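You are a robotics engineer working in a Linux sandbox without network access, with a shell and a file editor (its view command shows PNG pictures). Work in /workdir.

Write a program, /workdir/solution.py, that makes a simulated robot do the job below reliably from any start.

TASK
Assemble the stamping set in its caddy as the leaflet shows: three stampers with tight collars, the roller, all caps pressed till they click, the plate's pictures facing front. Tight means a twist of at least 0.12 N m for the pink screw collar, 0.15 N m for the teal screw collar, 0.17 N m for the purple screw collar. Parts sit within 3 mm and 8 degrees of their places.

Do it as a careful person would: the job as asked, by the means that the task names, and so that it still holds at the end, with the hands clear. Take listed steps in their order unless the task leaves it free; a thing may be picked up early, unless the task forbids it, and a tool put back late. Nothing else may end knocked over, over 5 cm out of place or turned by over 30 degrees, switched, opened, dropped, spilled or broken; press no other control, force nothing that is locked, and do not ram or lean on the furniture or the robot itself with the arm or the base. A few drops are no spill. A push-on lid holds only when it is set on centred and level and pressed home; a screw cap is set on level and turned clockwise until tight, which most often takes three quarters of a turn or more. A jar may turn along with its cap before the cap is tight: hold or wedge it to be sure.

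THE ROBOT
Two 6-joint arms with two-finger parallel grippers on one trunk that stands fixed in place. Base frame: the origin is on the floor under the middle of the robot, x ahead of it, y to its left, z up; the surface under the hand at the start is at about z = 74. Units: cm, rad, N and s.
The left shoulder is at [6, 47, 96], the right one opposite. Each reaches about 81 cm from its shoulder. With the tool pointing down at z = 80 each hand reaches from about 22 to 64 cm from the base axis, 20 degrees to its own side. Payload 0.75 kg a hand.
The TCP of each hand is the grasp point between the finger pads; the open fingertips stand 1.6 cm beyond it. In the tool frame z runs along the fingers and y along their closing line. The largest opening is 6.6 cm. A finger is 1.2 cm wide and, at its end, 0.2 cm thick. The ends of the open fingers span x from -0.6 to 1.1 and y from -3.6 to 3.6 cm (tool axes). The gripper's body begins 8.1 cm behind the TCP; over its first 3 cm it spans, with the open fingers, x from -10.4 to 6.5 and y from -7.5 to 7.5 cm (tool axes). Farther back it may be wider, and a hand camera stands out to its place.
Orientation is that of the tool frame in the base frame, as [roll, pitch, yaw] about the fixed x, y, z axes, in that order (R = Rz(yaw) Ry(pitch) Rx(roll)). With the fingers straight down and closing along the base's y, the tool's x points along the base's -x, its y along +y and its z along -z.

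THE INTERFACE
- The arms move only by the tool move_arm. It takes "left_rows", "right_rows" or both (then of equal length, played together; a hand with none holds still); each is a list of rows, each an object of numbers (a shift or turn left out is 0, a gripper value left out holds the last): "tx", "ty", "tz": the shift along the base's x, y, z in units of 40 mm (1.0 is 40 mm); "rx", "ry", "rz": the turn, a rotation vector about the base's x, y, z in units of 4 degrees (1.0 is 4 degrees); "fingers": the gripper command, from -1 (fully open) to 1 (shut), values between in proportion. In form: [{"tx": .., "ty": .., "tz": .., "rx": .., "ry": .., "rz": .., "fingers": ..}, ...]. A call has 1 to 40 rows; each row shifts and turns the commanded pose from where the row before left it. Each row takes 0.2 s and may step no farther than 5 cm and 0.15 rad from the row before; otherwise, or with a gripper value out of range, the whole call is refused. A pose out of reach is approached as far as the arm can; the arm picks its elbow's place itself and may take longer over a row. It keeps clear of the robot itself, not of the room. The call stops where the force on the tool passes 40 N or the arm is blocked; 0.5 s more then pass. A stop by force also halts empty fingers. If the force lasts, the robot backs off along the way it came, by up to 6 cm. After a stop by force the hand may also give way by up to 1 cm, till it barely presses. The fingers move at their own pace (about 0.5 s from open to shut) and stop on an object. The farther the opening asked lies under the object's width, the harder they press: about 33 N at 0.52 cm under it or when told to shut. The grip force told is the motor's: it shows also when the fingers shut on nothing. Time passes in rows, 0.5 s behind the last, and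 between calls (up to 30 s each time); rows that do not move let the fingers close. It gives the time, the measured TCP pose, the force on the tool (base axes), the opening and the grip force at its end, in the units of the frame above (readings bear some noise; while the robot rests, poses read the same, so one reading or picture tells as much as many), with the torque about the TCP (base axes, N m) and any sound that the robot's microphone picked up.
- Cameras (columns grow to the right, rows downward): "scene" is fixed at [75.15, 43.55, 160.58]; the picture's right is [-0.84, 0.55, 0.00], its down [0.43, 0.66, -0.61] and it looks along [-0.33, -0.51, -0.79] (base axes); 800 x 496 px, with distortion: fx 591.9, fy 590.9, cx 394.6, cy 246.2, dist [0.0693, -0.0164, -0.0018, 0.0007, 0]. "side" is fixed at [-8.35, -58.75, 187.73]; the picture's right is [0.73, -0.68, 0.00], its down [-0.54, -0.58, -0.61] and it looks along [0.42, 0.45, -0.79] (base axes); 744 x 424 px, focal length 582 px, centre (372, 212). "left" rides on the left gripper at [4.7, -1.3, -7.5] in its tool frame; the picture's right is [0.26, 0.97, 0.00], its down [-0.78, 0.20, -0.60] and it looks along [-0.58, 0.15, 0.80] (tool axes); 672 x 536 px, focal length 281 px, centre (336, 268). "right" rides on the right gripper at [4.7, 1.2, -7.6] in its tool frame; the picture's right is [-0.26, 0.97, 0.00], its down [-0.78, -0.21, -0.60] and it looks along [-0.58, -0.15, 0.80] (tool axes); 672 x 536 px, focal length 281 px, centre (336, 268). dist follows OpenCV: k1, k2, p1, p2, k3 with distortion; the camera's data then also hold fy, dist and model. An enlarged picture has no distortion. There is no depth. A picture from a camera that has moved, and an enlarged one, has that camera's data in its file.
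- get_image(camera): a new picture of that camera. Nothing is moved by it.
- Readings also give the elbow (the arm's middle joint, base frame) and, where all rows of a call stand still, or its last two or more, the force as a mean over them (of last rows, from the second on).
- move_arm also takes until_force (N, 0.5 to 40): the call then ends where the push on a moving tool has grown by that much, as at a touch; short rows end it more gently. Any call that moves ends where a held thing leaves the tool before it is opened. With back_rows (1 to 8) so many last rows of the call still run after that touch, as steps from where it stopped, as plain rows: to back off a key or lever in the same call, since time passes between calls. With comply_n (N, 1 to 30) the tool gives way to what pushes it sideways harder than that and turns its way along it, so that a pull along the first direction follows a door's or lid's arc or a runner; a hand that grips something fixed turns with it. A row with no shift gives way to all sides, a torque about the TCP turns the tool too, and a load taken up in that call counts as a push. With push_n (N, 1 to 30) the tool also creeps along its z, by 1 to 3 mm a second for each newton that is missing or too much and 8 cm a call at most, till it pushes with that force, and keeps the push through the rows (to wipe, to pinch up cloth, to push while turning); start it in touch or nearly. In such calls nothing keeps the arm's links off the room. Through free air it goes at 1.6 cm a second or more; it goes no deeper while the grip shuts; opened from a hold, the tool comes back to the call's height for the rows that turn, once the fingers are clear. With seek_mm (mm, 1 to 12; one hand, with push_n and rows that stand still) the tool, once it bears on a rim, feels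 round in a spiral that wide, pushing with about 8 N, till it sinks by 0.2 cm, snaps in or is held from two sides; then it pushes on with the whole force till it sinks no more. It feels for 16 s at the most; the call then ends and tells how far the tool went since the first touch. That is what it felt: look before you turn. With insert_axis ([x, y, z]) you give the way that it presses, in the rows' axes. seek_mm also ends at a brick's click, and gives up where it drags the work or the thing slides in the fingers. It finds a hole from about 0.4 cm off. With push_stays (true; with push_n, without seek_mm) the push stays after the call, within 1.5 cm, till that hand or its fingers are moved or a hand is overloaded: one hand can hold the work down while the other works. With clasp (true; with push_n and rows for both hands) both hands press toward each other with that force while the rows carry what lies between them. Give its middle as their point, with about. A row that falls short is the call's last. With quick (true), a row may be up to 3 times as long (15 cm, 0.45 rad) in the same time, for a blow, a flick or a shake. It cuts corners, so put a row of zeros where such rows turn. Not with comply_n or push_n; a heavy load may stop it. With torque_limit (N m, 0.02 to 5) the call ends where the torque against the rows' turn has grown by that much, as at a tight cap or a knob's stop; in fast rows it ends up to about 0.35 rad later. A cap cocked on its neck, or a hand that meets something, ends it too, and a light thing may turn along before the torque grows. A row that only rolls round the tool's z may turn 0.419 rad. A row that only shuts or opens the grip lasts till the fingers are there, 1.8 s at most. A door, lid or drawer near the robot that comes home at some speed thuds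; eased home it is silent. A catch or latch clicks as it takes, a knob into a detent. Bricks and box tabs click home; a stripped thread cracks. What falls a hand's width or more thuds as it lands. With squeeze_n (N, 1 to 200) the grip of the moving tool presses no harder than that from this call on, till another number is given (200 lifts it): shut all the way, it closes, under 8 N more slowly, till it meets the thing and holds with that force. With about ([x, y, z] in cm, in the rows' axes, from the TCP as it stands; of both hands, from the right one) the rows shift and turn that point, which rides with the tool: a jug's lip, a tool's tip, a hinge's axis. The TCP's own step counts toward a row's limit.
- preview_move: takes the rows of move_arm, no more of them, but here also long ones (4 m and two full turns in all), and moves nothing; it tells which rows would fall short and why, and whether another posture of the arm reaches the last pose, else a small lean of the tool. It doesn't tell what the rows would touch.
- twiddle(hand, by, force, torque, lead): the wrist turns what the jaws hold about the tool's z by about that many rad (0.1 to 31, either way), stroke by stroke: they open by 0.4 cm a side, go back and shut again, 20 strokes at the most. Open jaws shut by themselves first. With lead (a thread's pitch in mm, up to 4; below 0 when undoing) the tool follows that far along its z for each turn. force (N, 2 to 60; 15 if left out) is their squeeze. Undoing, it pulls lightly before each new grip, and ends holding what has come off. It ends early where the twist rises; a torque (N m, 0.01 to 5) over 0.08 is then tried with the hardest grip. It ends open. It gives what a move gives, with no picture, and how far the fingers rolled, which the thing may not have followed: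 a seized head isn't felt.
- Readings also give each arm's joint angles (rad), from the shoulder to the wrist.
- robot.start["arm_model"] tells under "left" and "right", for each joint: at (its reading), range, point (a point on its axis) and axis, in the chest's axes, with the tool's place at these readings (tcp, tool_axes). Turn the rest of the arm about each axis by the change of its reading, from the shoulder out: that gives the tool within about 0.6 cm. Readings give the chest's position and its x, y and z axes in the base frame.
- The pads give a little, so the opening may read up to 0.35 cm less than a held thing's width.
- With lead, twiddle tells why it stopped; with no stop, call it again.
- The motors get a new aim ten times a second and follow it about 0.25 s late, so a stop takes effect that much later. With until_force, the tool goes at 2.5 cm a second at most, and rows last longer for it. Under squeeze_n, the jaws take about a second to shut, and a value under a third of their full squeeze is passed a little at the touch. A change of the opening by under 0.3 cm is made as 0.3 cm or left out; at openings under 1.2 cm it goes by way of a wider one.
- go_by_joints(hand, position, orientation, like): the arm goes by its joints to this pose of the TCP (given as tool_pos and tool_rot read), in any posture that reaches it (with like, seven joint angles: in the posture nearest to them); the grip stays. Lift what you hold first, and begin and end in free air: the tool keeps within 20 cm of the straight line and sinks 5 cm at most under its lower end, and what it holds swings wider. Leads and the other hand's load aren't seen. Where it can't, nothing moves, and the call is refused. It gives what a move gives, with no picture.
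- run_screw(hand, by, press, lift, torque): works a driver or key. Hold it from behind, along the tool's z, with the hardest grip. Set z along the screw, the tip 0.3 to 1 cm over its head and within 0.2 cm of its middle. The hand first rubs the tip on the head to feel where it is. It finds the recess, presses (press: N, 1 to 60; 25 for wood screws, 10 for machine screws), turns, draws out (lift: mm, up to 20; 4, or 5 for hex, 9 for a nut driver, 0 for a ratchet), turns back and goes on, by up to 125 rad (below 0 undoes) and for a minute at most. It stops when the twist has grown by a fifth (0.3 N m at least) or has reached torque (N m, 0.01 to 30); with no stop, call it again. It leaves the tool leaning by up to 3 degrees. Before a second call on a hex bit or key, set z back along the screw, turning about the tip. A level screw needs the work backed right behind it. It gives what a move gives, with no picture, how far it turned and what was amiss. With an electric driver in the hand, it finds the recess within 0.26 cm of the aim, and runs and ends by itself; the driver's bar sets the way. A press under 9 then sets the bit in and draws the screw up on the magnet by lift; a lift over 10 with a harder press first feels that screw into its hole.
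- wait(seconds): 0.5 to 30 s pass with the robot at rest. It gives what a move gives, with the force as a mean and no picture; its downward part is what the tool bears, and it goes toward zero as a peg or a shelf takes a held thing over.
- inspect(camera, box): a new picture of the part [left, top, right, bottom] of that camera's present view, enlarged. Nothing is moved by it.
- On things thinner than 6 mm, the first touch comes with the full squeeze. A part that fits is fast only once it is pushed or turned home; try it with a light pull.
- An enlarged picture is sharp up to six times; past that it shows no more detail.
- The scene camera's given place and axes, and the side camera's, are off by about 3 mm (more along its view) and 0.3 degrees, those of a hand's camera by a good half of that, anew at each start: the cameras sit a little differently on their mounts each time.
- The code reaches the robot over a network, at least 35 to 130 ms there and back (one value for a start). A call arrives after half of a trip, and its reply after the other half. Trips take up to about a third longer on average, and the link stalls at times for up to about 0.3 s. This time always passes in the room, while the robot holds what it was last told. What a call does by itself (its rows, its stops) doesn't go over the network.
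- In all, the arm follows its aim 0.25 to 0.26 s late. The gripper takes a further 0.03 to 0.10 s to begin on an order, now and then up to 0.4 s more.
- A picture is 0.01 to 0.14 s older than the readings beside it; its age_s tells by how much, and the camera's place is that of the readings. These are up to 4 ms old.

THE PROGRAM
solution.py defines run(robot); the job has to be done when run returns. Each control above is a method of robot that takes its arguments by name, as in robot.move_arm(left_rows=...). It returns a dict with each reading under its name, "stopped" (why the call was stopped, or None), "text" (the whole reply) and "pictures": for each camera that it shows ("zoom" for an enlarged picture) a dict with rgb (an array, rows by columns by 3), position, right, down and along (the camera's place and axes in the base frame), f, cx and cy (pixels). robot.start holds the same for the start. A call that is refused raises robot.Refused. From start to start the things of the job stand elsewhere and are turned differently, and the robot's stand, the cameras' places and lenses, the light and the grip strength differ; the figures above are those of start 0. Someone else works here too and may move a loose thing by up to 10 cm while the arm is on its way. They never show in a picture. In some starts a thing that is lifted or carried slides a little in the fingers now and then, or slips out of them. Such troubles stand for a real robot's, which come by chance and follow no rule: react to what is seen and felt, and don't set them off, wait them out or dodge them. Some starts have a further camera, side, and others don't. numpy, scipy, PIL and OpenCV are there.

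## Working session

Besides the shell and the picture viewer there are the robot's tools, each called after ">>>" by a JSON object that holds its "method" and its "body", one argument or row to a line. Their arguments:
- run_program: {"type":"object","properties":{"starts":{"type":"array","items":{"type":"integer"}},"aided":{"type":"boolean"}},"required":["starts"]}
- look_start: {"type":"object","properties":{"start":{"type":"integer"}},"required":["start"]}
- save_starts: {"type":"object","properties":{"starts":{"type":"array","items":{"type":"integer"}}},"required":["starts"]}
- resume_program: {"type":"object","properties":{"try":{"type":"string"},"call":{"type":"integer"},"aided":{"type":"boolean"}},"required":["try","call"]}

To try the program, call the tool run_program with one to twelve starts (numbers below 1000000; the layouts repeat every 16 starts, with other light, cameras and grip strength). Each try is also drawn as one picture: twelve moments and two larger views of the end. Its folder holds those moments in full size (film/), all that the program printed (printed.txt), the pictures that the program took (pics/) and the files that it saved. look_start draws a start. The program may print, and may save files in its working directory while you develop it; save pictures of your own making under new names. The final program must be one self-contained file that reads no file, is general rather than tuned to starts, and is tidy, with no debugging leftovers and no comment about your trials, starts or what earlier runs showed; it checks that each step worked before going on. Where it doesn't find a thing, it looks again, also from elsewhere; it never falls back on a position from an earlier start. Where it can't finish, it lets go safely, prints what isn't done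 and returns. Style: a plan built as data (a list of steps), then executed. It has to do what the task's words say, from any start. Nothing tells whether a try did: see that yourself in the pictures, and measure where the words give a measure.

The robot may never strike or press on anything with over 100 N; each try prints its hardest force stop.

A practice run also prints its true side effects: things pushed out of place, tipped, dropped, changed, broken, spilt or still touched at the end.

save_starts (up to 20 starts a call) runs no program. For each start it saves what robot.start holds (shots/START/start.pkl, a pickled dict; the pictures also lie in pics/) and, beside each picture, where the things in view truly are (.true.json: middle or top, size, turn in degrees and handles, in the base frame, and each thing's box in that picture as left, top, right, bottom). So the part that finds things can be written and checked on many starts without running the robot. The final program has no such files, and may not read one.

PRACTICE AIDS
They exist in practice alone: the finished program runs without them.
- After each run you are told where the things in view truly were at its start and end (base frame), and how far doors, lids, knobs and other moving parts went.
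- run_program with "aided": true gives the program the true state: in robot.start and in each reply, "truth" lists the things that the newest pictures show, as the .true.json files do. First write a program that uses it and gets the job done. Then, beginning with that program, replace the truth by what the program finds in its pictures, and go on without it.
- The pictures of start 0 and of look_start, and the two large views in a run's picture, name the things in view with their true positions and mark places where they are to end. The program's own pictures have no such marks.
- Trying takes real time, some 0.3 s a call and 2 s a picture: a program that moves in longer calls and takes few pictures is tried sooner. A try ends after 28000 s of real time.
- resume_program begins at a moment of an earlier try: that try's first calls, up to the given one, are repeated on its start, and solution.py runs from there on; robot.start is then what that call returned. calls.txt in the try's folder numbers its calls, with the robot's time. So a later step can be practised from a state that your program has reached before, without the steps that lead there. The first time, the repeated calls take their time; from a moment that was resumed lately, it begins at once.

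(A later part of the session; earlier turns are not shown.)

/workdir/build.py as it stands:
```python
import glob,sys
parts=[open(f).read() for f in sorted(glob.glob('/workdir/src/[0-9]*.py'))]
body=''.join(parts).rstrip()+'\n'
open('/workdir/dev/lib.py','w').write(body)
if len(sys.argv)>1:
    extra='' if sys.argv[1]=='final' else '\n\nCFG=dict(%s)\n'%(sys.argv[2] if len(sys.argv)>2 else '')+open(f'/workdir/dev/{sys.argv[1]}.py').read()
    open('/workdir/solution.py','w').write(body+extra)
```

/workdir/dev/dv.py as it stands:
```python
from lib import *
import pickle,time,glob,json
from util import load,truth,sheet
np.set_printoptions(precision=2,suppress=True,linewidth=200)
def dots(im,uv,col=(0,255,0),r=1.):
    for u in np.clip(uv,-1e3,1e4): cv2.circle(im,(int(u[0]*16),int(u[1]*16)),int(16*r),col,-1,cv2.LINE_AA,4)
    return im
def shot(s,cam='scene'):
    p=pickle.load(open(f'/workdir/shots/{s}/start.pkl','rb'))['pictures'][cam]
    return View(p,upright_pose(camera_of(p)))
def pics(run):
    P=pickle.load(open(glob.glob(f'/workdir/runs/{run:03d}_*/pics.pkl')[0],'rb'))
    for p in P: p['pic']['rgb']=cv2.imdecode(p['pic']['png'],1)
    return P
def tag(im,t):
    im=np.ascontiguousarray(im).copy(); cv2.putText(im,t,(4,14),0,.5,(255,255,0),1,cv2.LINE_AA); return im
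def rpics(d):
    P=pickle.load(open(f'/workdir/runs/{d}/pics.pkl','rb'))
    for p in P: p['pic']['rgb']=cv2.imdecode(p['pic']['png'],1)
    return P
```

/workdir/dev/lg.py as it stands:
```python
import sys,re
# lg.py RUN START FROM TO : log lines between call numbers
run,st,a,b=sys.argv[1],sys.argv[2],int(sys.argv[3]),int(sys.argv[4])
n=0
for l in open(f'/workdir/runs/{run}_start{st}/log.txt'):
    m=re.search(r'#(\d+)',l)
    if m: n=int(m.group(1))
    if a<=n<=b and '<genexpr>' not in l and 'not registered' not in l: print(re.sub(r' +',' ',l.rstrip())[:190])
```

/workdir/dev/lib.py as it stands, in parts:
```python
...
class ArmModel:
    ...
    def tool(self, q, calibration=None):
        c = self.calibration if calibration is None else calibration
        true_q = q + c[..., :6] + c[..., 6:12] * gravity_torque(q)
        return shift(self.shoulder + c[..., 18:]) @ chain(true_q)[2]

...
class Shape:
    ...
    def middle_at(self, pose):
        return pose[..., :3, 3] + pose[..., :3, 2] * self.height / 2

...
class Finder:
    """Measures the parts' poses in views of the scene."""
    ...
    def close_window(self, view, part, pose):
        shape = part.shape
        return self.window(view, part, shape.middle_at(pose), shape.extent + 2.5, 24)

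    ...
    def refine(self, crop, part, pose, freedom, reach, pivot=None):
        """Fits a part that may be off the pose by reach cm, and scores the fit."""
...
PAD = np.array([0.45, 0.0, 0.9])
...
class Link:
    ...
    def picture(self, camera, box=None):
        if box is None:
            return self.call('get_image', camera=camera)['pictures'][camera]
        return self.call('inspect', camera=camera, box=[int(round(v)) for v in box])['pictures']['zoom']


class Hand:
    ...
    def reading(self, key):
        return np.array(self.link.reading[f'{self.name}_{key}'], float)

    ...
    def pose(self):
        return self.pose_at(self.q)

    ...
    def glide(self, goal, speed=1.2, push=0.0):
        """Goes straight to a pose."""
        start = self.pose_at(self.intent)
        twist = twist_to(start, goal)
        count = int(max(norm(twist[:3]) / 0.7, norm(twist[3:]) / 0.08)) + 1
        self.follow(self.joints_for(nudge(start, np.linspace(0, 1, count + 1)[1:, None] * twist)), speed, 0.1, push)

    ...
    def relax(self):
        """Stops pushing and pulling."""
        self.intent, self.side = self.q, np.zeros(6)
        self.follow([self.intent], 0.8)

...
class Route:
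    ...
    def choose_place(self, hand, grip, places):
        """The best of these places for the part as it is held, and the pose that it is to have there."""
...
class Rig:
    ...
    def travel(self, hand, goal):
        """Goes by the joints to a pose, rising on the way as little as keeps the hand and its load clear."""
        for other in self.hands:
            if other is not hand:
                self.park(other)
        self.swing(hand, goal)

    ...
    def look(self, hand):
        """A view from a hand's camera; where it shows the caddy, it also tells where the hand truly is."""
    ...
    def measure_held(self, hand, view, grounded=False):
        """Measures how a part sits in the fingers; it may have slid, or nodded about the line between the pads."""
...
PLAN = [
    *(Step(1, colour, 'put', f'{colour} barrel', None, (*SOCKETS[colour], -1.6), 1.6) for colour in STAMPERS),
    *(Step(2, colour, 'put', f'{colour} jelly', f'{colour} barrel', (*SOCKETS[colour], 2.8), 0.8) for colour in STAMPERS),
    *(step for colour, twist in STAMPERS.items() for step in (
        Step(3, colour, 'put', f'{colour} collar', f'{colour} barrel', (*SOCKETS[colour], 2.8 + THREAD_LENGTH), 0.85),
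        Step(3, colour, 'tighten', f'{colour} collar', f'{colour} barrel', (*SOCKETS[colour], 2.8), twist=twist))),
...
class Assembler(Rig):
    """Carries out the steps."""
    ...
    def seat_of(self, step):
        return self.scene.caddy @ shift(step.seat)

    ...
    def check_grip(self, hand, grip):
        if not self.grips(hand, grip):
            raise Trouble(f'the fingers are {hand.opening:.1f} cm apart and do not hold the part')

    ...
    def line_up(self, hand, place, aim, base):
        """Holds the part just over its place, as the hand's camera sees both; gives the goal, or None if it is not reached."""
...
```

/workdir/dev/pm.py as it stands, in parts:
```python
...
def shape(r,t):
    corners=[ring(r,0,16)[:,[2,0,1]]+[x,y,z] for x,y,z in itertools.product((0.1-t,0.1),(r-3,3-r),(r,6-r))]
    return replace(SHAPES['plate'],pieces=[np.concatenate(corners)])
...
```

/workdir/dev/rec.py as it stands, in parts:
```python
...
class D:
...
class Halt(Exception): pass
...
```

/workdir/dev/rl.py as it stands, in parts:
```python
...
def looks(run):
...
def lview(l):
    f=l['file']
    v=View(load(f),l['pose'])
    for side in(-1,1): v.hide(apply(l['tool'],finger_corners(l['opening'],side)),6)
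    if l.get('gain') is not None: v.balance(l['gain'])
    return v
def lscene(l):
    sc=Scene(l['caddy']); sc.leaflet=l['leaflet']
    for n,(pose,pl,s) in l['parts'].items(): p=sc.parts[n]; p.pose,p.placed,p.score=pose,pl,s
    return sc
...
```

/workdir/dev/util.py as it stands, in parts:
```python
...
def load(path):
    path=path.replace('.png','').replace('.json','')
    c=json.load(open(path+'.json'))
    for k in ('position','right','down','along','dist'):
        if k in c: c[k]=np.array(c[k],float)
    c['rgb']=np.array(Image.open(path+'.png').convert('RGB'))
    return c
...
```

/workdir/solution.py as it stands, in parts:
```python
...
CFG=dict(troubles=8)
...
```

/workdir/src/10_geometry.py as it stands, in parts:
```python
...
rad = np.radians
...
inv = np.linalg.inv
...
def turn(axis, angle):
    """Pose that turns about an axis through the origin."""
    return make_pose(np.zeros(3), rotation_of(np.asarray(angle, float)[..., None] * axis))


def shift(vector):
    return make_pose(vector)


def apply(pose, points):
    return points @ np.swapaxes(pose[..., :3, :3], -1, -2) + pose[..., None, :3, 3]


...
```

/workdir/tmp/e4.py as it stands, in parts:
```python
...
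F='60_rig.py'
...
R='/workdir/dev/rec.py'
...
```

```bash
cd /workdir; python dev/lg.py 048 158 1100 1160 | cut -c1-150 | tail -14; echo; python dev/lg.py 048 158 1320 1640 | cut -c1-160 | sed -n '/STEP 22/,$p' | grep -E "STEP|INS|insert|place|TROUBLE|truth|guided|wedged|MOVED|LINED|grasp"
```

```text
 #1102 stray pink collar s0.86 sup0.80 moved [ 0.06 -0.08 0. ] err [0.09 0.1 0. ] tilt 1/0
 #1102 insert from [ 0.05 -0.02 1.37] [-0. 0.1 -0. ] true [-0.09 -0.1 1.23]
 #1104 INS pink cap seat 0.11 F [4. 4. 7.] | -7 d-0,-6 | 21 d6,14
 #1109 measure_seated pink cap s0.97 sup0.96 moved [ 0.04 -0.17 0.05] err [0.06 0.09 0.02] tilt 2/0
 => truth [46.6, 3.2, 82.3] tilt 0 yaw -108.0 off seat [-0.01 -0.29 0.03]
STEP 17 press pink cap #1109 t1617
 #1123 move_arm heard: snap
 #1126 pushed [46.34 2.85 83.25] left True
 #1128 measure_seated pink cap s0.22 sup0.33 moved [ 0.03 -0.1 0. ] err [ 0.05 0.08 -0. ] tilt 1/0
 #1134 inspect True [39.82 2.12 95.3 ]
 #1134 measure_seated pink cap s0.22 sup0.30 moved [-0.04 -0.07 -0. ] err [-0.04 0.12 -0.01] tilt 1/0
 TROUBLE #1134 the pink cap does not show in its place
 #1153 survey 1s caddy [48.02 -7.48 77.2 ] leaflet [65.53 6.35]
STEP 17 press pink cap #1153 t1660

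STEP 22 put plate #1527 t2175
 grasp right tilt 18 az 106 camz 0.3 q [0.65 0.37 2.01 0.52 0.72 1.99] h5.2 rise 2.6 5 0.1s
 grasp right tilt 17 az 109 camz 0.3 q [0.66 0.38 2. 0.49 0.74 2.02] h5.2 rise 2.6 5 0.1s
 place seat right tilt 15 az 90 camz 0.3 q [0.61 0.97 0.85 0.29 1.21 2.23]
 #1559 insert from [-0.05 -0.01 2.07] [-0.1 0.4 -0.2] true [-0.1 0.02 2.1 ]
 #1561 INS plate seat 0.96 F [ 4. 2. 10.] | 24 d-4,-7 | 71 d24,-1
 #1565 guided w0.60 pad [-0.07 -1.18 6. ] F [17.1 10.3 -2.3]
 => truth [51.9, -6.9, 79.1] tilt 12 yaw -91.0 off seat [-0.1 -0.48 0.5 ]
STEP 23 push_home plate #1568 t2239
 #1586 wedged s0.84 [ 0. -0.63 0.42] [ 9. -1.] err [ 0.09 -0.15 -0.08] tilt 9/12
 #1586 wedged s0.95 [-0.07 -0.44 0.42] [ 9. -3.] err [ 0.02 0.04 -0.08] tilt 10/12
 #1621 wedged s0.89 [-0.1 -0.15 0.04] [ 1. -3.] err [0. 0.03 0.04] tilt 3/4
 #1621 wedged s0.96 [-0.09 -0.1 -0.04] [ 0. -5.] err [ 0.01 0.08 -0.04] tilt 5/4
 => truth [51.9, -6.6, 78.6] tilt 4 yaw -91.0 off seat [-0.1 -0.18 -0. ]
```

```bash
cd /workdir; ls runs/048_start158/pics | awk -F_ '($1>=185 && $1<=194)||($1>=1107&&$1<=1135)' | grep png | tr '\n' ' '; cat dev/sn.py; python dev/lg.py 048 158 1290 1506 | cut -c1-160 | sed -n '/STEP 22/,$p' | grep -E "STEP|INS|insert|place|TROUBLE|truth|guided|wedged|MOVED|LINED|grasp"; grep -n "STEP 22" runs/048_start158/log.txt
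```

```text
1113_right.png 1120_right.png 1129_right.png 1135_right.png 186_left.png 192_left.png import glob,re,sys
for f in sorted(glob.glob('/workdir/runs/0[34]*_start*/log.txt')):
    L=open(f).read().split('\n')
    step=None
    for i,l in enumerate(L):
        if l.startswith('STEP'): step=l
        if 'snap' in l and step and 'press' not in step:
            ctx=[x for x in L[max(i-1,0):i+9] if 'INS' in x or 'snap' in x or 'truth' in x or 'pushed' in x or 'STEP' in x]
            print(f.split('/')[3],step[:40]); 
            for x in ctx: print('     ',re.sub(r' +',' ',x)[:130])
STEP 22 put plate #1303 t1876
 grasp right tilt 15 az 93 camz 0.3 q [0.69 0.34 2.05 0.42 0.65 2.08] h5.2 rise 2.6 5 0.1s
 grasp right tilt 16 az 104 camz 0.3 q [0.66 0.37 2.02 0.48 0.71 2.02] h5.2 rise 2.6 5 0.1s
 place seat right tilt 15 az 88 camz 0.3 q [0.61 0.96 0.85 0.29 1.2 2.23]
 #1341 insert from [ 0.04 -0. 2.13] [-0. -0.2 0.2] true [-0.1 0.02 2.1 ]
 #1343 INS plate seat 1.15 F [-6. -5. 12.] | 16 d3,2 | 90 d22,-0
 place seat right tilt 18 az 88 camz 0.3 q [0.6 0.94 0.92 0.34 1.14 2.19]
 #1367 insert from [ 0.02 -0.03 2.01] [-0.3 -0.1 0. ] true [-0.06 0.05 2. ]
 #1369 INS plate seat 1.22 F [-12. -8. 11.] | 21 d-0,17 | 97 d21,16
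 place seat right tilt 19 az 89 camz 0.3 q [0.59 0.93 0.92 0.36 1.13 2.17]
 #1394 insert from [-0.05 -0.02 2.08] [-0.2 0.4 -0.2] true [-0.21 0.13 1.8 ]
 #1395 INS plate seat 1.71 F [-4. -4. 8.] | 66 d-0,19
 place seat right tilt 23 az 87 camz 0.4 q [0.57 0.9 1.01 0.44 1.05 2.1 ]
 #1412 insert from [ 0.05 -0.04 2.06] [ 0.3 0.1 -0.1] true [-0.07 0.15 1.8 ]
 #1414 INS plate seat 1.30 F [-1. -4. 14.] | 32 d10,-5 | 105 d28,0
 place seat right tilt 24 az 88 camz 0.4 q [0.57 0.9 1.02 0.46 1.04 2.08]
 #1427 insert from [-0.02 0.02 2.05] [1. 0.4 0. ] true [-0.15 0.19 1.8 ]
 #1428 INS plate seat 1.47 F [ 1. -2. 8.] | 42 d15,-10
 place seat right tilt 23 az 87 camz 0.4 q [0.57 0.9 1.02 0.45 1.04 2.09]
 #1444 insert from [ 0.02 -0.03 2.03] [ 0.3 -0.2 0.1] true [-0.1 0.12 1.8 ]
 #1445 INS plate seat 1.41 F [ 4. 0. 10.] | 36 d7,0
 place seat right tilt 24 az 88 camz 0.4 q [0.57 0.9 1.02 0.45 1.04 2.09]
 #1456 insert from [-0.01 -0. 1.99] [-0.1 0.2 -0.1] true [-0.15 0.14 1.8 ]
 #1457 INS plate seat 1.68 F [ 2. -0. 10.] | 63 d10,16
 place seat right tilt 24 az 87 camz 0.4 q [0.57 0.89 1.03 0.46 1.03 2.08]
 #1472 insert from [ 0.04 -0.03 2.12] [-0.4 -0.2 0. ] true [-0.1 0.22 1.9 ]
 #1473 INS plate seat 1.73 F [-0. -2. 9.] | 68 d3,24
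 place rest [ 32.02 -16.91 74.81] up [ 0.09 -0.03 1. ] v100.0 right tilt 28 az 99 camz 0.5 q [0.57 0.36 2.11 0.88 0.65 1.6 ]
 #1503 insert from [-0.03 0.02 2.39] [ 0.4 -0.1 -0.1] true [-0.18 -0.13 2.2 ]
 #1506 INS plate rest 0.23 F [ 0. -3. 12.] | -7 d-5,-7 | 2 d6,4 | 33 d11,6
 TROUBLE #1506 the plate does not go in
449:STEP 22 put plate #1303 t1876
565:STEP 22 put plate #1527 t2175
```

```bash
cd /workdir; for d in runs/048_start*; do echo $d; sed -n '/STEP 22/,$p' $d/log.txt | grep -E "INS plate|guided|place seat|=> truth|insert from" | sed 's/ \+/ /g' | cut -c1-110 | awk '/place seat/{p=$3" t"$5" az"$7; next} /insert from/{sub(/.*true/,"");t=$0; next} /INS/{print "  ",p,t,$0; next} /guided/{next} {print "  ",$0}' | head -5; done | sed 's/runs.048_//; s/INS plate seat//; s/off seat//' | cut -c1-130
```

```text
start144
   left t46 az-84  [ 0.08 -0.1 1.42]  #1334  0.65 F [-12. 10. 6.] | 17 d6,-3 | 75 d24,-10
   left t48 az-84  [ 0.07 -0.1 1.62]  #1371  0.64 F [-14. 11. 8.] | 31 d8,-1 | 74 d13,-23
   left t49 az-85  [-0.01 -0.06 1.52]  #1388  0.73 F [-4. 5. 8.] | 18 d5,-3 | 83 d28,-7
   left t49 az-85  [ 0.04 -0.09 1.52]  #1406  0.97 F [-7. 4. 6.] | 42 d7,-10
   left t49 az-85  [-0.08 -0.11 1.42]  #1428  0.55 F [-12. 8. 8.] | 3 d22,3 | 65 d21,-8
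start145
   left t36 az-89  [-0. 0. 2.1]  #1298  0.93 F [-13. 12. 8.] | 13 d6,0 | 68 d16,-5
    => truth [52.2, -1.1, 79.0] tilt 10 yaw -90.0  [-0. 0.4 0.4]
    => truth [52.0, -1.5, 78.6] tilt 3 yaw -90.0  [-0.2 0. -0. ]
start147
   right t37 az90  [-0. 0.1 2.1]  #1509  1.10 F [-4. -4. 10.] | 19 d-5,15 | 85 d17,2
   right t38 az89  [ 0.15 -0.01 1.9 ]  #1537  0.96 F [-1. -4. 10.] | -2 d-11,13 | 71 d15,3
    => truth [57.2, -6.8, 79.1] tilt 11 yaw -91.0  [-0. -0.3 0.5]
    => truth [57.3, -6.5, 78.6] tilt 2 yaw -91.0  [ 0.1 0. -0. ]
start148
   left t42 az-82  [0.16 0.01 1.72]  #1293  0.57 F [-9. 6. 8.] | 7 d1,-0 | 67 d9,-10
   left t43 az-82  [0.16 0.01 1.72]  #1306  0.64 F [-1. 3. 8.] | 10 d-2,-3 | 74 d13,-9
   left t43 az-82  [ 0.17 -0.05 2.02]  #1343  0.26 F [ 1. -1. 3.] | 9 d-13,6 | 36 d4,-9
    => truth [57.2, -1.7, 78.6] tilt 0 yaw -91.0  [-0. -0.19 -0. ]
    => truth [57.2, -1.7, 78.6] tilt 0 yaw -91.0  [-0. -0.19 -0. ]
start149
start150
   right t30 az78  [0.07 0.1 1.62]  #1454  1.01 F [2. 1. 3.] | 46 d16,7
   right t31 az81  [0.01 0.19 1.81]  #1479  1.10 F [ 0. -2. 6.] | 35 d5,10
   right t30 az80  [-0.06 0.18 1.71]  #1510  0.89 F [-2. -2. 9.] | 19 d-6,12 | 99 d22,11
   right t30 az80  [0.07 0.09 1.61]  #1541  0.70 F [-1. -3. 9.] | 1 d4,-0 | 80 d23,3
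    => truth [57.2, -1.8, 79.1] tilt 12 yaw -90.0  [-0. -0.3 0.5]
start151
   right t1 az152  [ 0. -0. 1.8]  #1310  0.16 F [5. 4. 8.] | 8 d3,4 | -3 d1,-4 | 26 d6,1
    => truth [52.2, -11.5, 78.6] tilt 0 yaw -90.0  [ 0. -0. -0.]
    => truth [52.2, -11.5, 78.6] tilt 0 yaw -90.0  [ 0. -0. -0.]
start152
   right t14 az91  [-0.1 -0. 2.1]  #1246  0.99 F [ 2. -0. 10.] | 13 d-11,9 | 74 d16,-1
    => truth [52.1, -6.9, 79.1] tilt 11 yaw -90.0  [-0.1 -0.4 0.5]
    => truth [52.1, -6.5, 78.6] tilt 0 yaw -90.0  [-0.1 -0. -0. ]
start155
   right t29 az77  [0.06 0.01 1.52]  #1446  0.47 F [-2. -4. 9.] | 4 d1,8 | 57 d21,3
    => truth [57.3, -1.5, 78.6] tilt 1 yaw -90.0  [ 0.1 0.01 -0. ]
    => truth [57.3, -1.5, 78.6] tilt 1 yaw -90.0  [ 0.1 0.01 -0. ]
start156
   left t45 az-83  [-0.14 0.12 1.62]  #1314  0.79 F [-15. 10. 8.] | 27 d18,-7 | 89 d15,-21
   left t46 az-83  [-0.14 0.12 1.72]  #1333  0.20 F [-10. 6. 5.] | 10 d-7,7 | 30 d5,-13
    => truth [57.0, -1.5, 78.6] tilt 4 yaw -90.0  [-0.2 0.02 -0. ]
    => truth [57.0, -1.5, 78.6] tilt 4 yaw -90.0  [-0.2 0.02 -0. ]
start157
   right t16 az92  [-0. 0.01 2.2 ]  #1313  1.29 F [-6. -5. 11.] | 33 d12,2 | 104 d11,44
   right t19 az88  [ 0.03 -0.06 2.1 ]  #1331  0.00 F [1. 1. 4.] | -15 d-19,-0 | -13 d0,-1 | 10 d3,-1
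    => truth [52.1, -6.5, 78.6] tilt 0 yaw -90.0  [-0.1 0.01 -0. ]
    => truth [52.1, -6.5, 78.6] tilt 0 yaw -90.0  [-0.1 0.01 -0. ]
start158
   right t15 az88  [-0.1 0.02 2.1 ]  #1343  1.15 F [-6. -5. 12.] | 16 d3,2 | 90 d22,-0
   right t18 az88  [-0.06 0.05 2. ]  #1369  1.22 F [-12. -8. 11.] | 21 d-0,17 | 97 d21,16
   right t19 az89  [-0.21 0.13 1.8 ]  #1395  1.71 F [-4. -4. 8.] | 66 d-0,19
   right t23 az87  [-0.07 0.15 1.8 ]  #1414  1.30 F [-1. -4. 14.] | 32 d10,-5 | 105 d28,0
   right t24 az88  [-0.15 0.19 1.8 ]  #1428  1.47 F [ 1. -2. 8.] | 42 d15,-10
```

```bash
cd /workdir; ls runs/048_start158/pics | grep png | sort -n | awk -F_ '($1>=180 && $1<=200)||($1>=1100&&$1<=1140)||($1>=1335&&$1<=1350)' | tr '\n' ' '; sed -n 1,60p src/45_scene.py | grep -n -i "slot" ; grep -n -i "slot" src/35_caddy.py src/40_parts.py src/46_find.py
```

```text
184_left.png 186_left.png 192_left.png 195_left.png 1103_right.png 1106_right.png 1113_right.png 1120_right.png 1129_right.png 1135_right.png 1139_right.png 1339_right.png 1344_right.png 1350_right.png src/35_caddy.py:8:SLOT_MIDDLE, SLOT_HALF, SLOT_DEPTH = np.array([3.7, 0.5]), np.array([0.15, 3.05]), 1.6
src/35_caddy.py:13:def leaning_in_slot(seat, lean, depth):
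src/35_caddy.py:14:    """The plate's pose when it is only this deep in its slot and leans toward the robot by so many degrees."""
src/35_caddy.py:15:    return seat @ shift((SLOT_DEPTH - depth) * Z) @ turn(Y, -rad(lean))
src/35_caddy.py:35:    holes = [rectangle_points(SLOT_MIDDLE, SLOT_HALF, 0.2, 0.35),
src/35_caddy.py:36:             *(side_points(SLOT_MIDDLE, end, SLOT_HALF[1], 0.06, 3) for end in (-Y, Y))]
src/46_find.py:138:        """The plate less what is sunk in a slot."""
src/46_find.py:181:        """Fits a part that should stand in this pose in a slot or on a stack, with the play that it has there."""
src/46_find.py:199:        """Fits the plate in its slot, where it may be home, hang on one corner or lean either way."""
src/46_find.py:200:        starts = [leaning_in_slot(seat, side * lean, depth) for side in (-1, 1) for lean, depth in ((9, 1.0), (20, 0.7), (34, 0.55))]
```

```bash
cd /workdir; python dev/lg.py 048 158 1303 1430 | grep -E "held|INS|look" | cut -c1-120; cat dev/pv.py | head -40; grep -n "plate" src/40_parts.py
```

```text
 #1319 held s0.98 sup0.98 w0.10 foot [-0.2 0.04 6.07] err [ 0.11 0.18 -0.01] tilt 6/6
 #1321 held s0.97 sup0.97 w0.10 foot [-0.12 0.03 6.05] err [0.05 0.17 0.02] tilt 6/5
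 #1326 held s0.98 sup0.98 w0.10 foot [-0.43 0.05 6.02] err [ 0.14 -0.07 0.03] tilt 3/1
 #1329 held s0.99 sup0.99 w0.10 foot [-0.4 -0.02 6.02] err [ 0.16 -0.05 0.02] tilt 1/2
 #1338 held s0.99 sup0.99 w0.10 foot [-0.4 0.02 6.01] err [ 0.15 -0.09 0.01] tilt 1/1
 #1341 held s0.99 sup0.99 w0.10 foot [-0.39 0.04 6.01] err [ 0.14 -0.02 0.03] tilt 0/1
 #1343 INS plate seat 1.15 F [-6. -5. 12.] | 16 d3,2 | 90 d22,-0
 #1346 held s0.99 sup0.99 w0.10 foot [-0.37 -0.02 6.02] err [ 0.16 0. -0.05] tilt 1/2
 #1351 held s0.99 sup0.99 w0.10 foot [-0.42 0.02 6.01] err [ 0.11 -0.04 0.02] tilt 1/2
 #1360 held s0.99 sup0.99 w0.10 foot [-0.39 -0.01 6.01] err [ 0.06 -0.06 -0.04] tilt 0/2
 #1367 held s0.99 sup0.99 w0.10 foot [-0.42 0. 6. ] err [ 0.07 -0.06 0.01] tilt 0/2
 #1369 INS plate seat 1.22 F [-12. -8. 11.] | 21 d-0,17 | 97 d21,16
 #1372 held s0.99 sup0.99 w0.10 foot [-0.43 0.02 6. ] err [ 0.15 -0.08 -0.03] tilt 1/3
 #1377 held s0.99 sup0.99 w0.10 foot [-0.41 -0.01 6.01] err [ 0.06 -0.1 -0.04] tilt 0/2
 #1386 held s0.99 sup0.99 w0.10 foot [-0.39 -0.01 6.02] err [ 0.11 -0.01 -0.01] tilt 0/2
 #1389 held s0.98 sup0.98 w0.10 foot [-0.71 0.06 5.94] err [ 0.12 -0.07 0.28] tilt 4/2
 #1394 held s0.99 sup0.99 w0.10 foot [-0.75 0.02 5.94] err [ 0.17 -0.14 0.28] tilt 0/2
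 #1395 INS plate seat 1.71 F [-4. -4. 8.] | 66 d-0,19
 #1398 held s0.99 sup0.99 w0.10 foot [-0.84 -0.01 5.91] err [ 0.1 -0.14 0.17] tilt 1/2
 #1403 held s0.98 sup0.98 w0.10 foot [-0.92 0.04 5.89] err [ 0.18 -0.2 0.21] tilt 1/3
 #1412 held s0.99 sup0.99 w0.10 foot [-0.91 0.03 5.88] err [ 0.12 -0.2 0.26] tilt 0/3
 #1414 INS plate seat 1.30 F [-1. -4. 14.] | 32 d10,-5 | 105 d28,0
 #1417 held s0.99 sup0.99 w0.10 foot [-0.92 0.03 5.88] err [ 0.19 -0.22 0.23] tilt 1/4
 #1422 held s0.99 sup0.99 w0.10 foot [-0.92 0.03 5.88] err [ 0.17 -0.19 0.19] tilt 1/3
 #1427 held s0.99 sup0.99 w0.10 foot [-0.86 -0. 5.89] err [ 0.15 -0.22 0.25] tilt 1/4
 #1428 INS plate seat 1.47 F [ 1. -2. 8.] | 42 d15,-10
from rl import *
import sys
ims=[]
for a in sys.argv[1:]:
    run,n=a.split(':'); L=looks(run); i=[k for k,l in enumerate(L) if l['n']==int(n)][0]; l=L[i]
    v=lview(l); sh=SHAPES['plate']
    nxt=L[i+1] if i+1<len(L) and L[i+1]['held'] else l
    pose=l['tool']@nxt['hold']
    px=v.project(apply(pose,sh.points)); lo=np.maximum(px.min(0)-40,0).astype(int); hi=(px.max(0)+40).astype(int)
    im=up(v.rgb,4)
    h=cv2.convexHull(((px+.5)*4-.5).astype(np.float32)).reshape(-1,2)
    cv2.polylines(im,[np.round(h*16).astype(np.int32)],True,(255,0,0),1,cv2.LINE_AA,4)
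    im=im[lo[1]*4:hi[1]*4,lo[0]*4:hi[0]*4]
    ims.append(tag(np.ascontiguousarray(im),a))
H=max(i.shape[0] for i in ims)
cv2.imwrite('/workdir/tmp/a.png',np.hstack([np.pad(i,((0,H-i.shape[0]),(0,4),(0,0))) for i in ims])[...,::-1])
61:        if self.kind == 'plate':
101:def plate_shape():
102:    """The plate's blue back; the thin, pale picture layer on its front is left out."""
105:    return Shape('plate', 'blue', 6.0, [np.concatenate(corners)], [],
124:    shapes['plate'] = plate_shape()
```

```bash
cd /workdir/dev; cat rl.py | head -40; python pv.py 048_start158:1321 048_start158:1341 048_start158:1389 048_start158:1412; python -c "
import cv2; print(cv2.imread('/workdir/tmp/a.png').shape)"; sed -n 1,135p ../src/46_find.py
```

```text
from dv import *
from util import load
def looks(run):
    d=glob.glob(f'/workdir/runs/{run}*')[0]; L=pickle.load(open(d+'/looks.pkl','rb'))
    import os
    F=sorted([f for f in glob.glob(d+'/pics/*.png') if f.endswith(('left.png','right.png')) and not os.path.basename(f).startswith('000')],key=lambda f:int(os.path.basename(f).split('_')[0]))
    if len(F)!=len(L): print('pics',len(F),'looks',len(L))
    for l,f in zip(L[::-1],F[::-1]): l['file']=f
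    G={}
    for l in L:
        if l.get('gain') is None and G.get(l['hand']) is None: G[l['hand']]=white_balance(lview(l),l['caddy'])
    for l in L:
        if l.get('gain') is None: l['gain']=G.get(l['hand'])
    return L
def lview(l):
    f=l['file']
    v=View(load(f),l['pose'])
    for side in(-1,1): v.hide(apply(l['tool'],finger_corners(l['opening'],side)),6)
    if l.get('gain') is not None: v.balance(l['gain'])
    return v
def lscene(l):
    sc=Scene(l['caddy']); sc.leaflet=l['leaflet']
    for n,(pose,pl,s) in l['parts'].items(): p=sc.parts[n]; p.pose,p.placed,p.score=pose,pl,s
    return sc
def drawpart(im,v,shape,pose,col=(0,255,0)):
    for _,px in outlines(v,shape,pose): cv2.polylines(im,[np.round(px*16).astype(np.int32)],True,col,1,cv2.LINE_AA,4)
    return im
def up(im,k): return cv2.resize(im,None,fx=k,fy=k,interpolation=cv2.INTER_CUBIC)
(1144, 2276, 3)
# ---------------------------------------------------------------- finding parts

SURE_SCORE, FAIR_SCORE, LEAST_SCORE = 0.75, 0.58, 0.42


@dataclass
class Sighting:
    """A fitted pose, how well it explains the picture in all, and the share of its edges that showed."""
    pose: np.ndarray
    score: float
    support: float = 0.0


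def fill(mask, view, points, value):
    corners = cv2.convexHull(np.clip(view.project(points), -1e3, 1e4).astype(np.float32))
    return cv2.fillConvexPoly(mask, np.round(corners * 16).astype(np.int32), value, cv2.LINE_8, 4)


def silhouette(view, shape, pose):
    """The pixels in which a part shows its colour."""
    mask = np.zeros_like(view.clear)
    for piece in shape.pieces:
        fill(mask, view, apply(pose, piece), 1)
    if shape.bore:
        ends = [fill(np.zeros_like(mask), view, apply(pose, ring(shape.bore, height)), 1) for height in (0.3, shape.height)]
        mask &= 1 - (ends[0] & ends[1])
    if shape.kind == 'plate' and apply(inv(pose), view.eye[None])[0, 0] < -0.1:
        face = (shape.points[shape.points[:, 0] < 0] - shape.middle) * [1, 0.97, 0.97] + shape.middle
        fill(mask, view, apply(pose, face), 0)
    return mask


def template(view, shape, pose):
    """Weights that give the mean inside a part's silhouette less the mean just round it.

    Of a clear jelly that stands upright, the flange's top and the dome show best and count most.
    """
    inside = silhouette(view, shape, pose)
    width = 2 * int(0.45 * view.fineness) + 1
    around = cv2.dilate(inside, cv2.getStructuringElement(cv2.MORPH_ELLIPSE, (width, width))) - inside
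    if shape.kind == 'jelly' and pose[2, 2] > 0.9:
        for (height, radius, _), weight in zip(shape.rims, (3, 1, 3)):
            fill(inside, view, apply(pose, ring(radius, height)), weight)
    return (inside / max(inside.sum(), 1) - around / max(around.sum(), 1)).astype(np.float32)


def overlap(view, shape, pose, unlike):
    """How well a part's colour fills its silhouette and, where unlike things lie behind, ends there: 1 at best."""
    weights, evidence = template(view, shape, pose) * view.clear, view.evidence(shape.colour)
    inside, around = np.maximum(weights, 0), np.maximum(-weights, 0) * unlike
    return (inside * evidence).sum() / max(inside.sum(), 0.4) - (around * evidence).sum() / max(around.sum(), 0.4)


def slide_to_match(view, shape, pose, reach):
    """Slides a part level, by up to reach, to where its silhouette matches best."""
    weights = template(view, shape, pose)
    left, top, width, height = cv2.boundingRect((weights != 0).astype(np.uint8))
    if not width:
        return Sighting(pose, -1.0)
    steps = int(reach * view.fineness)
    evidence = np.where(view.clear, view.evidence(shape.colour), np.float32(0.35))
    evidence = np.pad(evidence, steps)[top:top + height + 2 * steps, left:left + width + 2 * steps]
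    scores = cv2.matchTemplate(evidence, weights[top:top + height, left:left + width], cv2.TM_CCORR)
    _, score, _, best = cv2.minMaxLoc(scores)
    middle = shape.middle_at(pose)
    return Sighting(shift(view.on_level(view.project(middle) + np.array(best) - steps, middle[2]) - middle) @ pose, score)


def fit_plate(view, shape, pose, freedom, pivot):
    """Fits the plate by its blue face and rim as a whole, since it is too thin to show two edges."""
    def placed(amounts):
        return nudge(shift(pivot), freedom @ amounts) @ shift(-pivot) @ pose

    def blurred(image, width):
        return cv2.GaussianBlur(image * near, (0, 0), max(width * view.fineness, 0.7))

    def likeness(amounts, seen, width):
        drawn = blurred(silhouette(view, shape, placed(amounts)), width)
        return (drawn * seen).sum() ** 2 / ((drawn ** 2).sum() * (seen ** 2).sum() + 1.0)

    near = np.zeros_like(view.clear)
    view.hide(apply(pose, shape.points), 2.0 * view.fineness, near, 1)
    near = (near * view.clear).astype(np.float32)
    random, best, spread = np.random.default_rng(0), np.zeros(freedom.shape[1]), np.eye(freedom.shape[1])
    for width in (0.3, 0.25, 0.2, 0.15, 0.1, 0.08, 0.06, 0.06):
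        seen = blurred(view.evidence(shape.colour), width)
        trials = np.r_[best[None], best + random.standard_normal((60, len(best))) @ spread.T]
        scores = np.array([likeness(amounts, seen, width) - 0.004 * amounts @ amounts for amounts in trials])
        elite = trials[np.argsort(-scores)[:10]]
        best, spread = elite[0], np.linalg.cholesky(np.cov(elite.T) + 0.004 * np.eye(len(best)))
    return Sighting(placed(best), scores.max(), scores.max())


class Finder:
    """Measures the parts' poses in views of the scene."""

    def __init__(self, scene):
        self.scene = scene

    def window(self, view, part, point, half, fineness):
        """A crop about a point in which the known things in front of it are blanked."""
        crop = view.crop(point, half, fineness)
        self.scene.mark_zones(crop)
        in_front = [other for other in self.scene.standing([part])
                    if norm(other.middle - view.eye) < norm(point - view.eye) and norm((other.middle - point)[:2]) > 1.5]
        self.scene.cover(crop, in_front, 0.1, crop.clear)
        return crop

    def close_window(self, view, part, pose):
        shape = part.shape
        return self.window(view, part, shape.middle_at(pose), shape.extent + 2.5, 24)

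    def unlike(self, crop, part):
        """The pixels in which no other known thing has the part's colour."""
        mask, colour = np.ones_like(crop.clear), part.shape.colour
        self.scene.cover(crop, [other for other in self.scene.standing([part]) if other.shape.colour == colour], 0.1, mask)
        if part.shape.kind == 'barrel':
            crop.hide(apply(self.scene.caddy, np.r_[SOCKETS[colour], 0] + ring(SOCKET_SIZES[colour] * 1.15, 0, 6, np.pi / 6)), 1, mask)
        return mask

    def edges_in_scene(self, part, unlike):
        """The edge model of a part, less what is hidden and with due regard to things of its colour."""
        caddy, others, outline = self.scene.caddy, self.scene.standing([part]), part_edges(part.shape)

        def model(view, pose):
            edges = outline(view, pose)
            shown = (edges.points[:, 2] > caddy[2, 3] + 0.15) | (self.scene.inset(CADDY_BOX, edges.points) < 0)
            rays = edges.points[:, None] + unit(view.eye - edges.points)[:, None] * np.arange(0.15, 8, 0.3)[:, None]
            for other in others:
                if norm((other.middle - part.shape.middle_at(pose))[:2]) < 2:
                    shown &= shape_distance(other.shape, other.pose, rays).min(1) > 0.04
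            beside = view.sample(unlike, view.project(edges.points) + 3 * edges.normals)
            style = np.where(beside, edges.style, CREASE)
            return Edges(edges.points[shown], edges.normals[shown], style[shown], edges.colour)
        return model
```

```bash
cd /workdir; python -c "
import cv2; im=cv2.imread('/workdir/tmp/a.png'); cv2.imwrite('/workdir/tmp/b.png',cv2.resize(im,None,fx=.62,fy=.62,interpolation=cv2.INTER_AREA))"; sed -n 135,215p src/46_find.py; sed -n 95,110p src/40_parts.py
```

```text
        return model

    def showing_plate(self, shape, pose):
        """The plate less what is sunk in a slot."""
        foot = pose[:3, 3]
        tops = [self.scene.fixture(box)[0][2, 3] + box[1][2] for box in (PLATE_HOLDER, CADDY_BOX)
                if self.scene.inset(box, foot) > 0 and pose[2, 2] > 0.9]
        sunk = np.clip(max(tops, default=foot[2]) - foot[2], 0, 2)
        return replace(shape, pieces=[np.maximum(shape.points, [-np.inf, -np.inf, sunk])])

    def refine(self, crop, part, pose, freedom, reach, pivot=None):
        """Fits a part that may be off the pose by reach cm, and scores the fit."""
        shape = part.shape
        pivot = shape.middle_at(pose) if pivot is None else pivot
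        if shape.kind == 'plate':
            return fit_plate(crop, self.showing_plate(shape, pose), pose, freedom, pivot)
        finest = max(2.0, 0.08 * crop.fineness)
        reaches = [r for r in reach * crop.fineness * 0.65 ** np.arange(6) if r > finest] + [finest] * 2
        unlike = self.unlike(crop, part)
        fit = fit_edges([crop], self.edges_in_scene(part, unlike), pose, freedom, reaches, pivot)
        support = fit.support * min(1.0, fit.count / 25)
        return Sighting(fit.pose, 0.5 * support + 0.5 * overlap(crop, shape, fit.pose, unlike), support)

    def rest_freedom(self, part, pose):
        """How far a resting part may be off a pose; more where it may lean on the board's edge."""
        middle = part.shape.middle_at(pose)
        leaning = min(abs(self.scene.inset(box, middle)) for box in (BOARD_BOX, CADDY_BOX)) < part.shape.radius + 1
        lying = abs(pose[2, 2]) < 0.7
        tilt = 0.12 if leaning else 0.04 if lying else 0.015
        return np.diag([0.5, 0.5, 0.35 if leaning else 0.12, tilt, tilt, 0.25])

    def rests(self, shape, point):
        """The ways in which a part may rest at a point, in groups that look alike."""
        spot = self.scene.ground(point)
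        groups = []
        for tilt in rad(shape.rests):
            period = shape.symmetry if abs(np.cos(tilt)) > 0.9 else 2 * np.pi
            groups.append([shape.resting(spot, tilt, yaw) for yaw in np.arange(0, max(period - 0.01, 0.01), rad(15))])
        if abs(self.scene.inset(BOARD_BOX, spot)) < shape.radius + 0.5:
            inward = np.diff(self.scene.inset(BOARD_BOX, spot + 0.01 * np.array([[-X, X], [-Y, Y], [Z, Z]])))[:, 0]
            foot = np.r_[spot[:2], self.scene.caddy[2, 3] + BOARD_TOP - BOARD_HEIGHT / 2]
            over_edge = shift(foot) @ turn(unit(np.cross(inward, Z)), BOARD_HEIGHT / (1.6 * shape.radius)) @ shift(-spot)
            groups.append([over_edge @ pose for pose in groups[0]])
        return groups

    def fit_standing(self, view, part, pose, play=1.0):
        """Fits a part that should stand in this pose in a slot or on a stack, with the play that it has there."""
        foot = np.r_[pose[:2, 3], min(pose[2, 3] + 0.7, self.scene.caddy[2, 3] - 1.2)]
        freedom = np.diag([0.05, 0.05, 0.04, 0.02, 0.02, 0.03 * (part.shape.kind == 'barrel')]) * play
        if part.shape.kind == 'plate':
            freedom = np.diag([0.15, 0.15, 0.1, 0.025, 0.06, 0.012]) * play ** 0.5
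        return self.refine(self.close_window(view, part, pose), part, pose, freedom, 0.3 * play ** 0.5, foot)

    def fit_berthed(self, view, part, berth):
        """Fits a part in a berth, where it may also sit askew."""
        straight = self.fit_standing(view, part, berth)
        if straight.score > SURE_SCORE and part.shape.kind != 'plate':
            return straight
        freedom = np.diag([0.4, 0.4, 0.4, 0.15, 0.15, 0.2 * bool(part.shape.symmetry)])
        askew = self.refine(self.close_window(view, part, berth), part, shift(0.3 * Z) @ berth, freedom, 1.0)
        askew.score -= 0.08
        return max(straight, askew, key=lambda s: s.score)

    def fit_wedged(self, view, plate, seat):
        """Fits the plate in its slot, where it may be home, hang on one corner or lean either way."""
        starts = [leaning_in_slot(seat, side * lean, depth) for side in (-1, 1) for lean, depth in ((9, 1.0), (20, 0.7), (34, 0.55))]
        starts += [seat @ shift(corner) @ turn(X, -0.05 * corner[1]) @ shift(-corner) for corner in (-3 * Y, 3 * Y)]
        sightings = [self.fit_standing(view, plate, start) for start in [seat] + starts]
        return max(sightings, key=lambda s: s.score + 0.015 * (s is sightings[0]))

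    def fit_resting(self, view, part, pose, reach):
        """Fits a loose part near a pose; one that is not upright has to fit the better."""
        for berth in part.berths:
            if part.shape.alike(berth, pose):
                return self.fit_berthed(view, part, berth)
        crop = self.close_window(view, part, pose)
        pose = slide_to_match(crop, part.shape, pose, reach).pose
        sighting = self.refine(crop, part, pose, self.rest_freedom(part, pose), 0.45)
        if not part.tumbled:
            sighting.score -= 0.0 if pose[2, 2] > 0.9 else 0.03 if pose[2, 2] > -0.9 else 0.08
        middle = part.shape.middle_at(sighting.pose)
def cap_shape(colour, radius, height, bore):
    body = np.r_[frustum(0.02, radius, height - 0.12), ring(radius - 0.13, height)]
    grips = [Grip(h, 2 * radius, 2 * abs(h - 0.65 * height)) for h in (1.05, 1.3)] + [Grip(0.45 * height, 2 * radius, 2.0, short=0.3)]
    return Shape('cap', colour, height, [body], [(0.02, bore, -1)], grips, (0, 90, 180))


def plate_shape():
    """The plate's blue back; the thin, pale picture layer on its front is left out."""
    corners = [ring(0.4, 0, 16)[:, [2, 0, 1]] + [x, y, z]
               for x, y, z in itertools.product((-0.05, 0.1), (-2.6, 2.6), (0.4, 5.6))]
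    return Shape('plate', 'blue', 6.0, [np.concatenate(corners)], [],
                 [Grip(5.2, 0.2, 0.25 * abs(side), side) for side in (-2.0, -0.8, 0.8, 2.0)],
                 (90, 270), 2 * np.pi)


def all_shapes():
```

View /workdir/tmp/b.png

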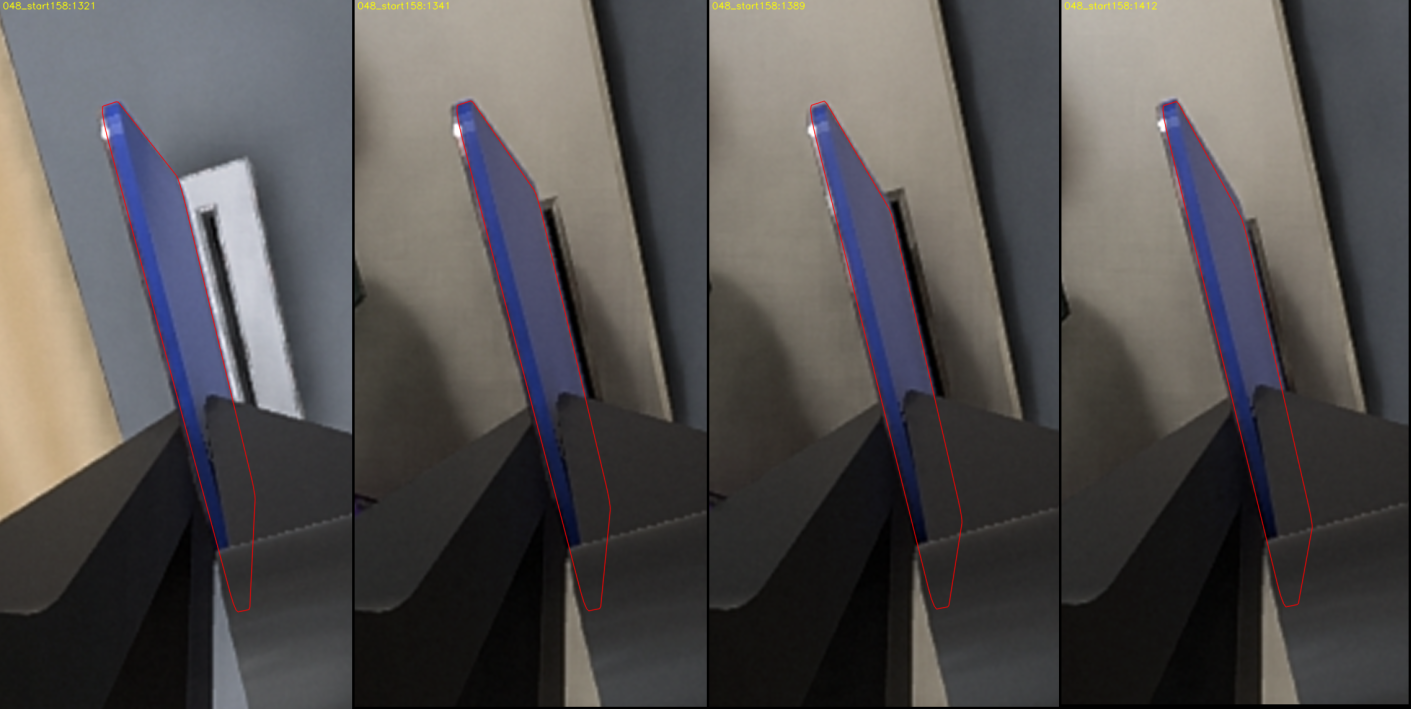

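```bash
cd /workdir; python build.py; cd dev; cat > pn.py <<'E'
from rl import *
import sys
def prof(l,hold):
    v=lview(l); sc=lscene(l); F=Finder(sc); part=sc.parts['plate']; tool=l['tool']; pose=tool@hold
    pad=apply(tool,PAD[None])[0]; closing=tool[:3,1]; crop=F.close_window(v,part,pose); out=[]
    for a in np.arange(-8,8.1,2):
        st=shift(pad)@turn(closing,rad(a))@shift(-pad)@pose
        turns=np.c_[closing*1e-4,pose[:3,2]*0,np.cross(pose[:3,2],closing)*0.012]
        fr=np.block([[tool[:3,:3]*0.05,np.zeros((3,3))],[np.zeros((3,3)),turns]])
        out.append(F.refine(crop,part,st,fr,0.25,pad).score)
    return np.array(out)
run=sys.argv[1]; L=[l for l in looks(run) if l['held']=='plate']; ref=[l for l in L if l['n']==int(sys.argv[2])][0]['hold']
for l in L[:int(sys.argv[3])]:
    p=prof(l,ref); print(l['n'],((p-p.max())*1000).round().astype(int),'%.3f'%p.max())
E
python pn.py 048_start158 1343 16 2>&1 | tail -17 || true; python - <<'E'
import pickle
L=pickle.load(open('/workdir/runs/048_start158/looks.pkl','rb')); print([l['n'] for l in L if l['held']=='plate'])
E
```

```text
Traceback (most recent call last):
  File "/workdir/dev/pn.py", line 12, in <module>
    run=sys.argv[1]; L=[l for l in looks(run) if l['held']=='plate']; ref=[l for l in L if l['n']==int(sys.argv[2])][0]['hold']
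                                                                          ~~~~~~~~~~~~~~~~~~~~~~~~~~~~~~~~~~~~~~~~~~^^^
IndexError: list index out of range
[1319, 1321, 1326, 1329, 1338, 1341, 1346, 1351, 1360, 1367, 1372, 1377, 1386, 1389, 1394, 1398, 1403, 1412, 1417, 1422, 1427, 1431, 1436, 1439, 1444, 1448, 1453, 1456, 1460, 1465, 1472, 1476, 1482, 1491, 1500, 1503, 1543, 1545, 1550, 1559]
```

```bash
cd /workdir/dev; python pn.py 048_start158 1346 19 2>&1 | tail -19
```

```text
1319 [-19 -10  -4   0  -1  -3 -11 -17 -29] 0.986
1321 [-46 -34 -24 -12  -3   0  -1  -5 -13] 0.964
1326 [-19  -8  -3   0  -2  -7 -18 -30 -47] 0.989
1329 [-25 -15  -6  -2   0  -2  -9 -17 -40] 0.989
1338 [-18  -9  -3   0  -2  -6 -18 -28 -46] 0.990
1341 [-21  -8  -3   0  -2  -6 -18 -29 -46] 0.988
1346 [-23 -14  -6  -2   0  -2  -9 -21 -39] 0.986
1351 [-17  -9  -4   0  -1  -5 -16 -26 -44] 0.988
1360 [-27 -18  -7  -3   0  -2 -10 -23 -37] 0.991
1367 [-19 -10  -3   0  -1  -5 -15 -27 -42] 0.989
1372 [-22 -11  -4   0   0  -3 -12 -26 -39] 0.987
1377 [-24 -16  -7  -3   0  -2 -11 -27 -38] 0.989
1386 [-21 -14  -5  -1   0  -2 -11 -25 -37] 0.989
1389 [ -1   0  -2 -10 -25 -37 -51 -74 -90] 0.987
1394 [ -2   0   0  -5 -13 -28 -42 -65 -81] 0.988
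1398 [ -1   0  -2 -11 -20 -39 -54 -77 -91] 0.989
1403 [  0  -1  -5 -13 -23 -39 -53 -75 -89] 0.985
1412 [  0  -1  -6 -13 -25 -41 -59 -76 -90] 0.989
1417 [  0   0  -3 -10 -19 -40 -53 -73 -85] 0.987
```

```bash
cd /workdir/dev; cat > exp_tail.py <<'E'

_prepare=Assembler.prepare
def prepare(A):
    _prepare(A)
    for step in PLAN[:22]:
        if step.action!='put' or step.part=='x': pass
        p=A.scene.parts[step.part]; p.pose=A.seat_of(step); p.placed=True; A.done.add(step)
Assembler.prepare=prepare
_insert=Assembler.insert
def truth_now(h):
    h.link.picture(h.name); t=D.tr['plate']; return np.array(t['centre'])+D.off, t['tilt'], t['yaw']
def variant(A,v,hand,place,goal,near):
    e=place.entry; low=A.lower; R=[]
    def go(g,h):
        r=low(hand,g,h,0); R.append(r); return r
    def rest(goal,heights):
        for height in heights:
            goal=shift(((hand.pose@hand.hold)[:3,3]-goal[:3,3])*[1,1,0])@goal
            if go(goal,height)-height>0.5: break
    if v==0: return _insert(A,hand,place,goal)
    if v==1: return _insert(A,hand,place,goal)
    if v==2:
        go(goal,e-0.45); g=shift(-0.4*near)@goal
        if go(g,e-1.0)-(e-1.0)<0.5: rest(g,[-0.1])
    if v==3:
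        go(goal,e-0.3); g=shift(0.45*near)@goal; go(g,e-0.35)
        g=shift(0.4*near)@D.level
        if go(g,e-1.0)-(e-1.0)<0.5: rest(g,[-0.1])
    if v==4:
        go(goal,e-0.45); g=shift(0.4*near)@goal
        if go(g,e-1.0)-(e-1.0)<0.5: rest(g,[-0.1])
    return R[-1]
def set_down(A,route,step,grasp,places):
    hand=grasp.hand; part=route.part; out=open('exp.txt','w')
    for k,v in enumerate(CFG['variants']):
        A.check_grip(hand,grasp.grip)
        place,goal=route.choose_place(hand,grasp.grip,places[:-1])
        tool=goal@inv(hand.hold); A.travel(hand,shift((place.entry+2.0)*Z)@tool)
        along=A.seat_of(step)[:3,1]; near=along*np.sign(along@(tool[:3,3]-goal[:3,3]))
        aim=shift(near*{0:0,1:0.12,2:0.25,3:-0.2,4:-0.25}[v])@goal; D.level=aim
        if v==3: aim=shift(aim[:3,3]+0.25*Z)@turn(np.cross(Z,near),rad(5))@shift(-aim[:3,3])@aim
        g=A.line_up(hand,place,aim,None)
        if g is None: print('not lined up',file=out); continue
        t0=truth_now(hand); est=part.shape.middle_at(hand.pose@hand.hold); A.caddy_touched=True; D.notes.clear()
        r=variant(A,v,hand,place,g,near) if v>1 else _insert0(A,hand,place,g)
        F=hand.reading('contact_force'); t1=truth_now(hand); s=A.seat_of(step)[:3,3]+3*Z
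        print('V%d'%v,hand.name[0],'e%.1f'%place.entry,'depth %.2f true %.1f'%(place.entry-r,1.6-(t1[0]-s)[2]),'err',(est-t0[0]).round(1),'at',(t0[0]-s)[:2].round(1),t0[1],'->',(t1[0]-s)[:2].round(1),t1[1],'yaw',t1[2],'Fz%.0f'%F[2],'|'.join(D.notes),file=out,flush=True); D.notes.clear()
        hand.bumped=True; hand.relax(); hand.glide(shift((place.entry+1.5-r)*Z)@hand.pose,0.6)
        A.measure_held(hand,A.look(hand))
    raise Halt()
Assembler.set_down=set_down
Assembler.check_hold=staticmethod(lambda h,p:None)
E
python - <<'E'
s=open('/workdir/dev/rec.py').read(); t=open('/workdir/dev/exp_tail.py').read()
open('/workdir/dev/exp.py','w').write('_insert0=Assembler.insert\n'+s+t)
E
cd ..; python build.py exp "troubles=2,variants=[0,1,2,3,4]*4"
```

```text
(no output)
```

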